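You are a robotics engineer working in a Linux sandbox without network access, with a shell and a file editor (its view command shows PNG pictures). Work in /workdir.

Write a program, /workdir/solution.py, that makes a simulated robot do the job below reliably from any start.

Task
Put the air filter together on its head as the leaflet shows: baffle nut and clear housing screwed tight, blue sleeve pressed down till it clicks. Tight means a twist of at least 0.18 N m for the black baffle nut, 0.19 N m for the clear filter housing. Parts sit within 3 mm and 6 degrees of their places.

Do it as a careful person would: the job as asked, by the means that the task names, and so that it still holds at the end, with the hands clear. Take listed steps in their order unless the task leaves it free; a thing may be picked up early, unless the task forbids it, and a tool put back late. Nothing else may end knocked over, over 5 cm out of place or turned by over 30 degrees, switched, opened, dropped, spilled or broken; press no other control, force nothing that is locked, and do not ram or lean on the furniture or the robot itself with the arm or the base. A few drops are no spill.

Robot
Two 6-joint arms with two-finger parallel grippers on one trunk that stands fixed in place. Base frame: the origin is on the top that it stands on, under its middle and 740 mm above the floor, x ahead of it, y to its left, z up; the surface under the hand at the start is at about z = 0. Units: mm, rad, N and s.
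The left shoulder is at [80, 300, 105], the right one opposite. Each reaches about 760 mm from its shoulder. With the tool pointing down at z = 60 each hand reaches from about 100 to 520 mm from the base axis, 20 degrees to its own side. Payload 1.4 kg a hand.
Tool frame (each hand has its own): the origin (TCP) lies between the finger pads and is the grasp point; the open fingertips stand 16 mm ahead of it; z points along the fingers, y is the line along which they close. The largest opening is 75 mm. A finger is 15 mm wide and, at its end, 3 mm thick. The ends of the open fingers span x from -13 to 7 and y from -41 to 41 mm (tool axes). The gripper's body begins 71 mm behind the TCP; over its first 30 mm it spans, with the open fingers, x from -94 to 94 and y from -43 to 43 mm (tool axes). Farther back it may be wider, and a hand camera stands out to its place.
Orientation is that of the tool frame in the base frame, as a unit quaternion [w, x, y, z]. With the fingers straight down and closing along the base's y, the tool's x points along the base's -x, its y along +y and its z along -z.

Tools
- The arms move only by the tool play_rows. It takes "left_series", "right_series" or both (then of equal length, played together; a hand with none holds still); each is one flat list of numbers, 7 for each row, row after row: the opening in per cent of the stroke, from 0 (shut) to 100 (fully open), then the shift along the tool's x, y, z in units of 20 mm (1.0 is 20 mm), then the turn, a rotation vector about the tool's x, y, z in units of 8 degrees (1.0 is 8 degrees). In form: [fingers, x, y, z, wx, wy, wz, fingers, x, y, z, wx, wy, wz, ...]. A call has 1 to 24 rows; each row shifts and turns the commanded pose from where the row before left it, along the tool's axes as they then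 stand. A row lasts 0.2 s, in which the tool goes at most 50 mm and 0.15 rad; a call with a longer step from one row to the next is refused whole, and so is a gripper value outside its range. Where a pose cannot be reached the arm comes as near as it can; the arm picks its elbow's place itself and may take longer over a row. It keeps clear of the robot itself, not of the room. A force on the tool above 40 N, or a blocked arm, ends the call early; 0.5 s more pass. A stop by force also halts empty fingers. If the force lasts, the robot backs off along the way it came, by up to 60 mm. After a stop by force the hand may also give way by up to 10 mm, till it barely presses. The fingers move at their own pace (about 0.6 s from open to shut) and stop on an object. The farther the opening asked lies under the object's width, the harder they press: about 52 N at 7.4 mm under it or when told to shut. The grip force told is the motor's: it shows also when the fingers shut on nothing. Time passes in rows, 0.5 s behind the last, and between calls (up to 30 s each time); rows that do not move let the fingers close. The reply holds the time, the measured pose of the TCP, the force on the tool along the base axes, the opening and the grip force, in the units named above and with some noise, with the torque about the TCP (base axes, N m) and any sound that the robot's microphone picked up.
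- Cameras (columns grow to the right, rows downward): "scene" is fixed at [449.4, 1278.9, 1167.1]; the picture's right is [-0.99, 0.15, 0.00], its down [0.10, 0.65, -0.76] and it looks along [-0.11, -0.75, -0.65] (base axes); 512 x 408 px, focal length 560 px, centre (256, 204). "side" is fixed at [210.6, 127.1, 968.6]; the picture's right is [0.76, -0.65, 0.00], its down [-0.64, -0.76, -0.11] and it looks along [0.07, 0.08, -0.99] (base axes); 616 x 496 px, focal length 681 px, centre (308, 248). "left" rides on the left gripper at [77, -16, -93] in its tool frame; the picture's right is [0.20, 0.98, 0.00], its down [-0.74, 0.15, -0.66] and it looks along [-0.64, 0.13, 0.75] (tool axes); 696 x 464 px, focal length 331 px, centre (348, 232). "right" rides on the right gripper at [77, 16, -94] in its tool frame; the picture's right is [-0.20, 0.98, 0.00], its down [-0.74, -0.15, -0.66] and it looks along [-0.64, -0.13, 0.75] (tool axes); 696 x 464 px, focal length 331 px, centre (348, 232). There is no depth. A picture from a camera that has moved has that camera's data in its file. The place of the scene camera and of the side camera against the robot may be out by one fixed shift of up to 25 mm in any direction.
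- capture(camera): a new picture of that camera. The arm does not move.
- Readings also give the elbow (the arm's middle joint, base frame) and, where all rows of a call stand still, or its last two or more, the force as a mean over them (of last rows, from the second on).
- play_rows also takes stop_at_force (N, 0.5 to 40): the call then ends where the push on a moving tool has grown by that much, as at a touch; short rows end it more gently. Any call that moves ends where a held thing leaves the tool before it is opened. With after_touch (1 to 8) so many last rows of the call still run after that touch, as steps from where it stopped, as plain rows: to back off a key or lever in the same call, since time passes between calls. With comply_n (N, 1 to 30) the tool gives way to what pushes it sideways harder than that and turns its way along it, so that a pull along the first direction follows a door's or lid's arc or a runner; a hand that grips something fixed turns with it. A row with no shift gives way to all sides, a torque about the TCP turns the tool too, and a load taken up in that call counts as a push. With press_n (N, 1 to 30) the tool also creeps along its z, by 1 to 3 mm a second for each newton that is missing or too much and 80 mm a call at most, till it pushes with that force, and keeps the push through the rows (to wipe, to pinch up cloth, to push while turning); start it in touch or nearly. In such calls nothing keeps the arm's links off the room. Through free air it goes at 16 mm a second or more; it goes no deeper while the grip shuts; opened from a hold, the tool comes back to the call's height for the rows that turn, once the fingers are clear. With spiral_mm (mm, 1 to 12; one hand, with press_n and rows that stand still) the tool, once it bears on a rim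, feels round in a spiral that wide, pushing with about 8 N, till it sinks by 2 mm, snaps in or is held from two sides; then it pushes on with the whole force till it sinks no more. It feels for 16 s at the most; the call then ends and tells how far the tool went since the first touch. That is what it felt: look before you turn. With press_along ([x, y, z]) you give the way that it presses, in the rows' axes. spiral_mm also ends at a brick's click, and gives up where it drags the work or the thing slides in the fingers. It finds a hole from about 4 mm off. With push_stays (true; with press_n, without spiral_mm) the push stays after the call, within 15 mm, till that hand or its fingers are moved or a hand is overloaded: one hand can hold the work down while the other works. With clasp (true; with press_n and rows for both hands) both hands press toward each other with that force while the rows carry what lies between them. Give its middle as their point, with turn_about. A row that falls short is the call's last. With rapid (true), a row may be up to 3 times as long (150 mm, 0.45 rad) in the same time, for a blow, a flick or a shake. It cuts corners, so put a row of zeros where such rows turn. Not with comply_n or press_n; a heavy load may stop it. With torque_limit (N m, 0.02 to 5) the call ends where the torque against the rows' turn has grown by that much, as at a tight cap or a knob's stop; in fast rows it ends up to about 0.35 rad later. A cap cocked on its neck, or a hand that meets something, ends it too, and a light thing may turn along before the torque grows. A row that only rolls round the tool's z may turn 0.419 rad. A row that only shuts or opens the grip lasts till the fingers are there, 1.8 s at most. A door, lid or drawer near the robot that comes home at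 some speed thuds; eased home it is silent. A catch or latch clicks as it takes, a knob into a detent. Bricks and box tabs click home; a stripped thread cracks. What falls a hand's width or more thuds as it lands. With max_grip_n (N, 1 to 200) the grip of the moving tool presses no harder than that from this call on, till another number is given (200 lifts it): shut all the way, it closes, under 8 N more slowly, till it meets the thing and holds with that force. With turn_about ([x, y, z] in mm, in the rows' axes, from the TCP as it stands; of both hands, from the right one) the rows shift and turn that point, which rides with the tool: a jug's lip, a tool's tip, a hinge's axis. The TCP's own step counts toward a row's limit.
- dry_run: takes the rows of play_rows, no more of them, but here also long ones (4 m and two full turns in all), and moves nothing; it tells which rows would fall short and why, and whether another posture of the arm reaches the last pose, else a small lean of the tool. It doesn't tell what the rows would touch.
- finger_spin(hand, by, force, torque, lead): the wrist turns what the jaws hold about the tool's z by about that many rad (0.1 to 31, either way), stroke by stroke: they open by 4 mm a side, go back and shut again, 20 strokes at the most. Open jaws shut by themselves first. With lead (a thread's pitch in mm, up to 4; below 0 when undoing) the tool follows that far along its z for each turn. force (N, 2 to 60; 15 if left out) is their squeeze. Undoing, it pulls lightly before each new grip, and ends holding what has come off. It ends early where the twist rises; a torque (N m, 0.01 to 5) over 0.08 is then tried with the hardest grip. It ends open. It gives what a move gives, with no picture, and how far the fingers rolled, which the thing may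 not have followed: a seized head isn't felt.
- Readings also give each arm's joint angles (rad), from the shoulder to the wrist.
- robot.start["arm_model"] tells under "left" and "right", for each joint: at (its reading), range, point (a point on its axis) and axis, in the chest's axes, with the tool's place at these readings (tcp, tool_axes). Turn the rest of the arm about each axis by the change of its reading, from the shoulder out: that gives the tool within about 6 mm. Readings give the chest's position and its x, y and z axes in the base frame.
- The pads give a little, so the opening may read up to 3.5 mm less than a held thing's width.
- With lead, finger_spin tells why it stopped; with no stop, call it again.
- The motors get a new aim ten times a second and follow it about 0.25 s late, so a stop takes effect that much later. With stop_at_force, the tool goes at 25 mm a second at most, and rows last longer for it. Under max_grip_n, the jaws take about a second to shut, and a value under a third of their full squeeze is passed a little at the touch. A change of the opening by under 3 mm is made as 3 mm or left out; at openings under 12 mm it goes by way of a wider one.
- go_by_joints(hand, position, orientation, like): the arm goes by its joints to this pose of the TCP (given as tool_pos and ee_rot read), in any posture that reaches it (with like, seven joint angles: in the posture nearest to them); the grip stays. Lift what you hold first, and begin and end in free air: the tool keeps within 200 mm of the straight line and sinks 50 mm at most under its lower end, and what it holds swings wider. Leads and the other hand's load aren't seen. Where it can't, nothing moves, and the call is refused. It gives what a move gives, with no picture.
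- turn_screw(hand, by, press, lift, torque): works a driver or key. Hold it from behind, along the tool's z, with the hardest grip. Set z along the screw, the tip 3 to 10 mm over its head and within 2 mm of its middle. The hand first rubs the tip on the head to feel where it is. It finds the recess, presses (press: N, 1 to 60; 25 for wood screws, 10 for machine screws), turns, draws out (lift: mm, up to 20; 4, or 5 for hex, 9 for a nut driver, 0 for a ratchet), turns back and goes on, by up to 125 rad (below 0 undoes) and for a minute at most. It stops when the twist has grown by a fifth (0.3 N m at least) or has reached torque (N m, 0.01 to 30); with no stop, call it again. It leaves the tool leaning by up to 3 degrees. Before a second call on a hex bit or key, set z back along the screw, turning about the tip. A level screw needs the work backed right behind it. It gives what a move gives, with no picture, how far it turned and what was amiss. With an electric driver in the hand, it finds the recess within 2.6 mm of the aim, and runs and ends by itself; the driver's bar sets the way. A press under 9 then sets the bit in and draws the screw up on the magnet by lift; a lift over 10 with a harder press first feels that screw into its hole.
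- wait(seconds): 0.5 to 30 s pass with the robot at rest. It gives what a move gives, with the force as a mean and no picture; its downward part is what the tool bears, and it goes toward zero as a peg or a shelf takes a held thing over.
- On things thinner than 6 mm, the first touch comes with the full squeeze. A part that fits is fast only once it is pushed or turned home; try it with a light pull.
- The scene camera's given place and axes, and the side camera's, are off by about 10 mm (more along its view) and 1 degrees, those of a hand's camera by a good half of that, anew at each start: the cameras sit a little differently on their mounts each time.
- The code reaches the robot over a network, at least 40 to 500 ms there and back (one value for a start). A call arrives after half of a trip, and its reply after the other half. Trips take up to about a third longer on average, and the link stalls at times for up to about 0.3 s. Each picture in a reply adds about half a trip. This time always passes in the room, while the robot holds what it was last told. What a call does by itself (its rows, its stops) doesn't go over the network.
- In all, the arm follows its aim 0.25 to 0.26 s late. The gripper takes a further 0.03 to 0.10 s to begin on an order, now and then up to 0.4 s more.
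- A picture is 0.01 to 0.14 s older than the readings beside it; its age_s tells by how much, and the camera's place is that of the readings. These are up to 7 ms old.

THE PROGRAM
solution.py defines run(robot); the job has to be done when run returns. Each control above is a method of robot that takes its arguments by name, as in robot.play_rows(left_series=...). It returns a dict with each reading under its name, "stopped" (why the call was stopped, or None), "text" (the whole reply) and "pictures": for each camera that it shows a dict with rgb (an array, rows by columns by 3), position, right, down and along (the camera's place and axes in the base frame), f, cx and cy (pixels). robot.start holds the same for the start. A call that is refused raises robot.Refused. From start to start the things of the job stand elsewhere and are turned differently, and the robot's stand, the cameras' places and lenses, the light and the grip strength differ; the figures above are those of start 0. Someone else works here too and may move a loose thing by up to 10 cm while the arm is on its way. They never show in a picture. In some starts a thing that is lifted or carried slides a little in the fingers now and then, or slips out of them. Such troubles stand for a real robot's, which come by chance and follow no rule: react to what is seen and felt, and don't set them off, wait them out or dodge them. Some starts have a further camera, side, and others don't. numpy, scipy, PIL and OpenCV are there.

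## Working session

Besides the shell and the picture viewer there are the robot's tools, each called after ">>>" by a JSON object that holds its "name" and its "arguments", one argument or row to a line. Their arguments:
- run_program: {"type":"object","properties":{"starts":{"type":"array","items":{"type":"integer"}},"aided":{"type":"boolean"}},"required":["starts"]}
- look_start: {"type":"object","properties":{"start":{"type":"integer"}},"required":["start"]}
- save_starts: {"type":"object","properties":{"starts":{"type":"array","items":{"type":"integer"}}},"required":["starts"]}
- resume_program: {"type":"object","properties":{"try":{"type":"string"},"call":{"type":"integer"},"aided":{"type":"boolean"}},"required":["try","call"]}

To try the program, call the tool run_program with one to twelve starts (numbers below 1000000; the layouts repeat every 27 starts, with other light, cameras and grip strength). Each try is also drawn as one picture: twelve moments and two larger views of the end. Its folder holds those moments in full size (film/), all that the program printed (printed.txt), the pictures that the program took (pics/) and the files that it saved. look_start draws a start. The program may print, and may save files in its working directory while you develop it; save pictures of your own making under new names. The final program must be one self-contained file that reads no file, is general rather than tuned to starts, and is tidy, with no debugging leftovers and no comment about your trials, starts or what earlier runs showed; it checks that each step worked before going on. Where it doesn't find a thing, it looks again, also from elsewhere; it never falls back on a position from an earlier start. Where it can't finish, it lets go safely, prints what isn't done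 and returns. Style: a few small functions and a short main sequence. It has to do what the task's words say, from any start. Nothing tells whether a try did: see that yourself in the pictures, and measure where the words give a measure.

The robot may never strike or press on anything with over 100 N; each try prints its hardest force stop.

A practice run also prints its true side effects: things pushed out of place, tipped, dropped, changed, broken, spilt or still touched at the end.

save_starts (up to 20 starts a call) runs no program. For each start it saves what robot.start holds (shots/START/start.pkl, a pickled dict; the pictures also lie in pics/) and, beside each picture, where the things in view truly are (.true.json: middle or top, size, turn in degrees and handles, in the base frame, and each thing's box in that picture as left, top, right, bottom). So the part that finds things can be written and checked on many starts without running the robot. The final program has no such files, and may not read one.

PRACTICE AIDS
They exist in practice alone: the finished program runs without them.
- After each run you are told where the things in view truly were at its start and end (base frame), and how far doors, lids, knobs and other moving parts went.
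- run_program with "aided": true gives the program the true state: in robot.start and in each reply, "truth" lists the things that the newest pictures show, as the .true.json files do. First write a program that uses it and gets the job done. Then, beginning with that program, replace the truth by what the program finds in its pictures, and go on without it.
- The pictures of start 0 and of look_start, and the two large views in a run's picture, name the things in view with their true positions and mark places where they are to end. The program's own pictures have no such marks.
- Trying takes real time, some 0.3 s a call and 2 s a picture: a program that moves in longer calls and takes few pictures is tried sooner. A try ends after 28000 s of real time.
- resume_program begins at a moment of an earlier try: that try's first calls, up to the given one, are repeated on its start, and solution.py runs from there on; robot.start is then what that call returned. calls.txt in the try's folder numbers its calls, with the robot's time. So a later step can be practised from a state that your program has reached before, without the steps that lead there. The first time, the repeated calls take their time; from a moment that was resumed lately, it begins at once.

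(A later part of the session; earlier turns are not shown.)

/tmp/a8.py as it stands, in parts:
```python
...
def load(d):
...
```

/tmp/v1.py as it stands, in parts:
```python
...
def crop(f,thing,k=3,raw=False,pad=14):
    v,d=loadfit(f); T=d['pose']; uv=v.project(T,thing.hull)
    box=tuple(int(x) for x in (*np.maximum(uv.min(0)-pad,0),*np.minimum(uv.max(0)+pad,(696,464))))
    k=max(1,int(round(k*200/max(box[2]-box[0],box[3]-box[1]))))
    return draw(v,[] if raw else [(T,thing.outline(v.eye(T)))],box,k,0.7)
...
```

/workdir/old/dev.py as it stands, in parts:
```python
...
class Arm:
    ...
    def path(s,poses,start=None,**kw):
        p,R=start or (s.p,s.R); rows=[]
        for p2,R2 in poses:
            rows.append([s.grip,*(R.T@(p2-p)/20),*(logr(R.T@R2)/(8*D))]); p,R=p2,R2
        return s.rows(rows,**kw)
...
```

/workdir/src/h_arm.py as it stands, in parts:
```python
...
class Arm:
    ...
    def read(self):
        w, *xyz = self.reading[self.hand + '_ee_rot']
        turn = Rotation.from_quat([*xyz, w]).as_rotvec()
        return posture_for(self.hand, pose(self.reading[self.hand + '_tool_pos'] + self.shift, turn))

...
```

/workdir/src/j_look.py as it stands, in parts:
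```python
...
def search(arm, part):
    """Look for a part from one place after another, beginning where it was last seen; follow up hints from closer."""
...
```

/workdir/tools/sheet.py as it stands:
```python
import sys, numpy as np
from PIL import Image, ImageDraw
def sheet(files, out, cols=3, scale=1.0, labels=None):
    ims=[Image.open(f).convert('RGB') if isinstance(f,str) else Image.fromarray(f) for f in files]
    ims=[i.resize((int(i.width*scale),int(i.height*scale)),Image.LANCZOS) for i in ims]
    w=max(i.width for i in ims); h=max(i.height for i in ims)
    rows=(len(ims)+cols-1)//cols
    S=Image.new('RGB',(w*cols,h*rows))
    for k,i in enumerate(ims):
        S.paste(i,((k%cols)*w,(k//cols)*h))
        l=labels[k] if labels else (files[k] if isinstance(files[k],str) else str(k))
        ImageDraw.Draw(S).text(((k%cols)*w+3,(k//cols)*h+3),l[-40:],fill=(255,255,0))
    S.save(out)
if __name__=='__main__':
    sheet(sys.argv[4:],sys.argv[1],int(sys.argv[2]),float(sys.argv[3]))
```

```bash
cd /workdir && d=runs/055_start812346; awk '{printf "%s:%s%s ", $1,$2,substr($4,1,1)}' $d/calls.txt | cut -c1-2600 | fold -w 250; echo; python3 - <<'EOF'
import glob,json
for f in sorted(glob.glob('/workdir/runs/055_start812346/pics/*_left.json'))[24:66]:
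    p=json.load(open(f)); print(f[-13:-10],p['position'],p['along'],end=' | ')
EOF
```

```text
1:1.8p 2:2.9p 3:3.3c 4:5.0p 5:5.5c 6:7.2p 7:7.6c 8:10.5p 9:16.5p 10:17.7p 11:18.3c 12:21.0p 13:21.5c 14:24.5p 15:24.9c 16:27.8p 17:28.2c 18:31.2p 19:31.7c 20:36.7p 21:37.1c 22:41.5p 23:42.0c 24:47.0p 25:47.4c 26:65.7p 27:68.9p 28:69.3c 29:71.3p 30:71
.7c 31:73.3p 32:73.7c 33:75.1p 34:76.3p 35:77.5p 36:79.3p 37:80.4p 38:82.1p 39:82.5c 40:85.1p 41:85.5c 42:87.0p 43:88.1p 44:88.5c 45:90.0p 46:91.2p 47:92.3p 48:93.5p 49:98.3p 50:100.9p 51:102.6p 52:104.0p 53:105.9p 54:107.5p 55:107.9c 56:109.7p 57:11
2.2p 58:112.6c 59:114.6p 60:115.9p 61:117.0p 62:117.5c 63:119.0p 64:120.1p 65:120.5c 66:121.9p 67:123.1p 68:124.4p 69:126.5p 70:127.8p 71:129.6p 72:130.0c 73:133.1p 74:133.5c 75:135.1p 76:136.2p 77:136.7c 78:138.3p 79:139.5p 80:140.6p 81:144.6p 82:14
6.9p 83:148.5p 84:149.8p 85:151.5p 86:152.9p 87:153.4c 88:155.2p 89:157.6p 90:158.0c 91:160.2p 92:161.3p 93:161.7c 94:164.2p 95:165.4p 96:167.0p 97:167.4c 98:171.2p 99:171.7c 100:174.7p 101:175.1c 102:176.6p 103:180.2p 104:180.7c 105:182.9p 106:184.1
p 107:184.5c 108:186.1p 109:186.5c 110:188.0p 111:189.9p 112:191.1p 113:192.8p 114:193.2c 115:196.3p 116:196.8c 117:198.2p 118:198.7c 119:200.2p 120:201.3p 121:203.3p 122:204.8p 123:207.7p 124:210.5p 125:212.0p 126:213.6p 127:216.7p 128:217.1c 129:21
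9.0p 130:220.3p 131:221.4p 132:221.9c 133:224.6p 134:225.0c 135:226.5p 136:227.6p 137:229.5p 138:231.1p 139:243.1p 140:244.6p 141:246.2p 142:246.6c 143:248.1p 144:249.2p 145:249.7c 146:251.2p 147:252.3p 148:254.2p 149:255.8p 150:263.5p 151:265.0p 152
:271.4p 153:272.6p 154:273.1c 155:274.9p 156:277.4p 157:278.7p 158:280.9p 159:282.0p 160:283.6p 161:284.0c 162:286.1p 163:287.2p 164:288.4p 165:288.9c 166:290.6p 167:291.8p 168:292.9p 169:293.3c 170:294.7p 171:295.9p 172:297.0p 173:299.3p 174:300.4p 
175:302.3p 176:302.8c 177:308.8p 178:309.3c 179:310.8p 180:312.0p 181:312.5c 182:314.1p 183:315.2p 184:317.2p 185:318.6p 186:325.0p 187:326.4p 188:329.1p 189:330.6p 190:331.9p 191:333.9p 192:337.9p 193:338.3c 194:339.8p 195:343.5p 196:345.3p 197:346.
4p 198:346.9c 199:349.3p 200:357.7p 201:361.0p 202:362.4p 203:368.1p 204:370.3p 205:372.4p 206:379.8p 207:383.2p 208:384.6p 209:390.5p 210:392.6p 211:394.9p 212:401.8p 213:405.4p 214:406.7p 215:412.5p 216:414.9p 217:417.0p 218:426.1p 219:429.4p 220:4
30.8p 221:436.5p 222:438.6p 223:440.7p 224:448.2p 225:452.0p 226:453.4p 227:459.1p 228:461.4p 229:462.7p 230:464.8p 231:470.6p 232:474.0p 233:475.5p 234:481.2p 235:483.4p 236:485.5p 237:492.4p 238:496.2p 239:497.5p 240:503.3p 241:505.5p 242:507.6p 24
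3:514.9p 244:518.2p 245:519.6p 246:525.4p 247:527.0p 248:528.8p 249:532.1p 250:533.4p 251:534.7p 252

095 [268.0, 177.6, 230.4] [0.7411, -0.232, -0.63] | 108 [252.2, 200.1, 260.9] [0.7411, -0.3704, -0.5599] | 111 [405.9, 229.3, 156.1] [0.9184, -0.066, -0.3901] | 115 [431.3, 227.4, 99.2] [0.9194, -0.0493, -0.3903] | 119 [410.7, 231.7, 155.4] [0.9254, -0.0549, -0.3749] | 122 [434.0, 286.1, 272.9] [0.4817, 0.1348, -0.866] | 124 [480.2, 210.4, 196.2] [0.82, 0.1154, -0.5606] | 128 [522.1, 343.3, 92.3] [0.6175, -0.7847, -0.0539] | 131 [551.0, 303.7, 52.3] [0.6151, -0.7878, -0.0341] | 133 [555.1, 289.2, 37.0] [0.6094, -0.7917, -0.0445] | 139 [528.8, 336.0, 95.2] [0.6251, -0.7789, -0.0487] | 141 [242.7, 195.8, 156.1] [0.9353, -0.351, 0.0452] | 143 [244.7, 189.4, 151.4] [0.9401, -0.3351, 0.0625] | 155 [246.8, 192.2, 154.7] [0.9376, -0.3441, 0.0507] | 159 [244.8, 189.2, 139.5] [0.9354, -0.3344, 0.1148] | 162 [241.5, 190.5, 110.7] [0.8626, -0.2863, 0.4169] | 171 [241.6, 192.1, 115.1] [0.8616, -0.2961, 0.4124] | 174 [241.6, 191.2, 107.0] [0.8446, -0.2908, 0.4496] | 184 [447.4, 500.6, 185.0] [-0.2854, 0.3025, -0.9094] | 192 [445.4, 505.5, 222.3] [-0.3214, 0.3683, -0.8724] | 196 [454.9, 502.6, 165.6] [-0.3315, 0.3555, -0.8739] | 201 [458.3, 497.2, 147.8] [-0.3249, 0.3505, -0.8784] | 208 [445.8, 511.2, 228.3] [-0.3238, 0.3575, -0.8759] | 211 [228.7, 165.3, 98.5] [0.8704, -0.0873, 0.4844] | 214 [230.8, 164.9, 100.1] [0.8659, -0.0853, 0.4928] | 227 [233.4, 267.2, 240.4] [0.8182, -0.2899, -0.4966] | 233 [372.7, 76.2, 225.5] [-0.1063, 0.6309, -0.7685] | 296 [258.6, 73.7, 293.8] [0.4636, 0.6183, -0.6345] | 299 [423.4, 202.3, 162.7] [0.4761, -0.7966, -0.3726] | 304 [427.8, 178.8, 106.9] [0.4761, -0.8005, -0.3638] | 307 [430.8, 171.2, 89.2] [0.4715, -0.8039, -0.3627] | 312 [417.0, 202.6, 158.4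] [0.4814, -0.7944, -0.3704] | 314 [355.8, 352.7, 136.6] [0.3441, 0.861, -0.3745] | 323 [306.4, 458.9, 205.6] [0.4512, 0.3475, -0.822] | 325 [313.2, 443.8, 154.7] [0.4722, 0.3284, -0.818] | 328 [318.1, 433.5, 136.7] [0.4703, 0.3293, -0.8188] | 333 [299.3, 461.4, 203.5] [0.46, 0.3409, -0.8198] | 335 [271.8, 234.6, 143.4] [0.6347, -0.5962, 0.4916] | 339 [275.7, 232.8, 144.2] [0.62, -0.5999, 0.5056] | 357 [218.2, 236.5, 232.7] [0.9, -0.1845, -0.3949] | 363 [372.5, 73.6, 217.3] [-0.1057, 0.6333, -0.7666] | 405 [278.5, 59.3, 284.7] [0.4179, 0.6677, -0.6162] | 
```

View /workdir/runs/055_start812346/film.png

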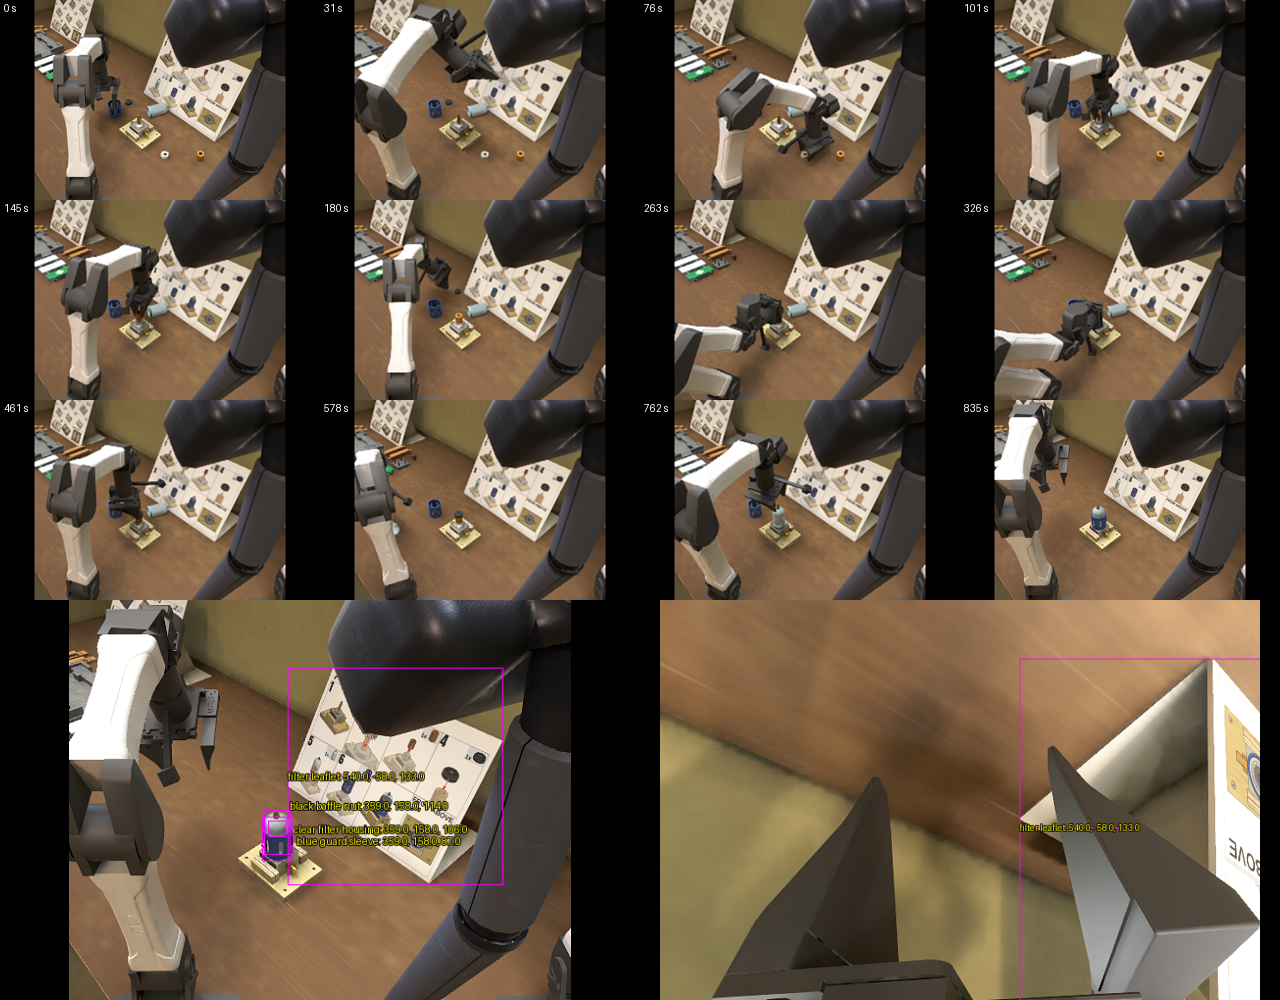

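```bash
cd /workdir && python3 - <<'EOF'
import sys; sys.path[:0]=['tools']
from sheet import sheet
from PIL import Image
import numpy as np
ks=('133','139','141','143','155','159','162','171','174','184','208','211')
ims=[(255*(np.array(Image.open('runs/055_start812346/pics/%s_left.png'%k).convert('RGB').crop((240,100,480,290)).resize((400,316),Image.LANCZOS))/255)**.65).astype(np.uint8) for k in ks]
sheet(ims,'view/s2.png',4,1.0,list(ks))
EOF
```

```text
(no output)
```

View /workdir/view/s2.png

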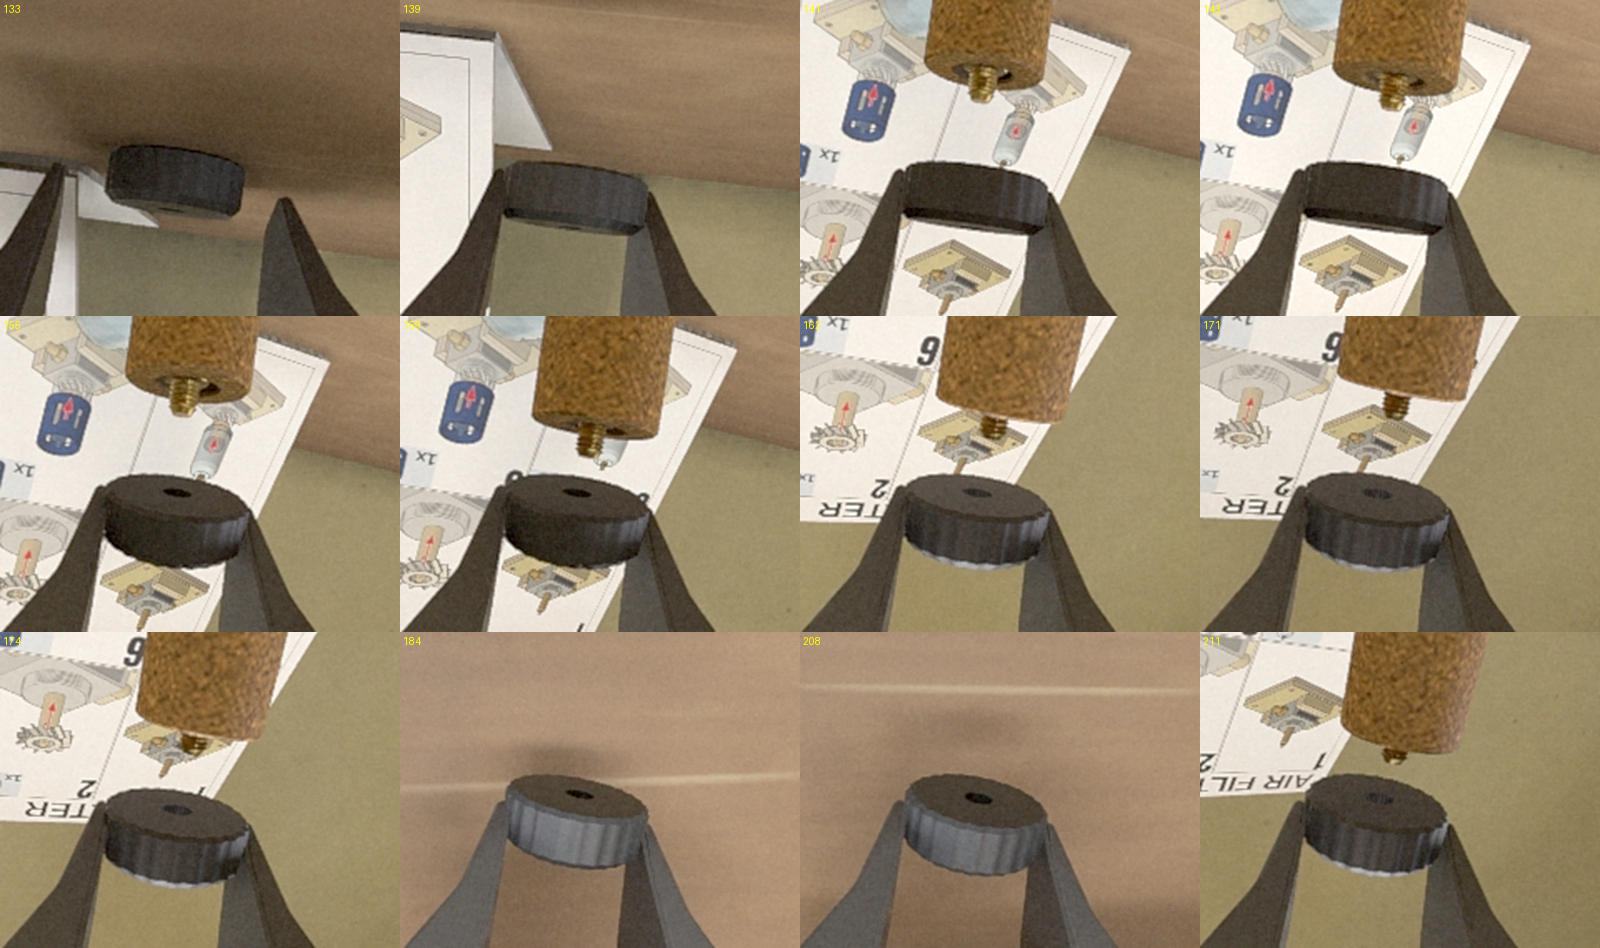

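```bash
cd /workdir && cat > /tmp/d1.py <<'EOF'
import glob,re,collections,numpy as np
C=collections.defaultdict(list)
for f in sorted(glob.glob('runs/04[3-9]_*/log.txt')+glob.glob('runs/05*/log.txt')):
    L=open(f).read().split('\n'); tilt={}
    for i,l in enumerate(L):
        m=re.match(r'PLAN \w+ \w+ (\w+) \S+ tilt (\S+)',l)
        if m: tilt[m[1]]=float(m[2])
        m=re.match(r'CHECKPOINT over_(\w+)',l)
        if m:
            j=i
            sh=[]
            while not L[j].startswith('travel'):
                k=re.match(r'  measure filter head share ([\d.]+)',L[j]); j-=1
                if k: sh.append(float(k[1]))
            j=i; res='ok'; spir=None
            while j<len(L) and 'max_grip_n=60' not in L[j]:
                if L[j].startswith('TROUBLE'): res=L[j][8:]; break
                k=re.search(r"first touch': \[(.*?)\]",L[j])
                if k: spir=np.hypot(*np.array(k[1].split(','),float)[:2])
                j+=1
            C[m[1]].append((max(sh)>=.5,res,tilt.get(m[1]),spir,f))
for p,v in C.items():
    for seen in (True,False):
        w=[x for x in v if x[0]==seen]; s=[x[3] for x in w if x[3] is not None]
        print(p,'seen' if seen else 'blind',len(w),'failed',sum(x[1]!='ok' for x in w),'spirals',len(s),np.round(np.percentile(s,[50,90,100]),1) if s else '',dict(collections.Counter(x[2] for x in w)))
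EOF
python3 /tmp/d1.py
```

```text
ring seen 97 failed 0 spirals 0  {15.0: 37, 7.0: 46, 0.0: 4, -22.0: 4, 22.0: 4, -30.0: 2}
ring blind 0 failed 0 spirals 0  {}
element seen 94 failed 0 spirals 0  {15.0: 44, 7.0: 33, 0.0: 3, 22.0: 7, 37.0: 1, -7.0: 3, 30.0: 2, -22.0: 1}
element blind 3 failed 0 spirals 1 [4.1 4.1 4.1] {65.0: 1, -77.0: 1, 77.0: 1}
nut seen 96 failed 0 spirals 96 [0.3 0.5 2.7] {15.0: 43, 7.0: 35, 0.0: 4, 37.0: 2, 22.0: 11, 45.0: 1}
nut blind 1 failed 0 spirals 1 [1.2 1.2 1.2] {45.0: 1}
housing seen 20 failed 2 spirals 3 [4.7 5.3 5.4] {-45.0: 12, -77.0: 4, -55.0: 3, -65.0: 1}
housing blind 81 failed 0 spirals 2 [ 9.  11.8 12.5] {77.0: 38, 65.0: 23, -45.0: 9, 55.0: 6, -77.0: 3, -65.0: 1, 30.0: 1}
sleeve seen 19 failed 0 spirals 0  {22.0: 19}
sleeve blind 78 failed 0 spirals 0  {30.0: 39, 22.0: 27, 37.0: 10, 55.0: 1, 45.0: 1}
```

```bash
cd /workdir && cmp solution.py old/solution_final_a.py && echo "identical to tested build" && wc -l solution.py && python3 -c "import ast;ast.parse(open('solution.py').read());print('parses')" && grep -nE "open\(|pickle|np\.load|imread|imwrite|truth|resume" solution.py | head; ls
```

```text
identical to tested build
1576 solution.py
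parses
old
pics
runs
shots
solution.py
src
start0
tools
view
```

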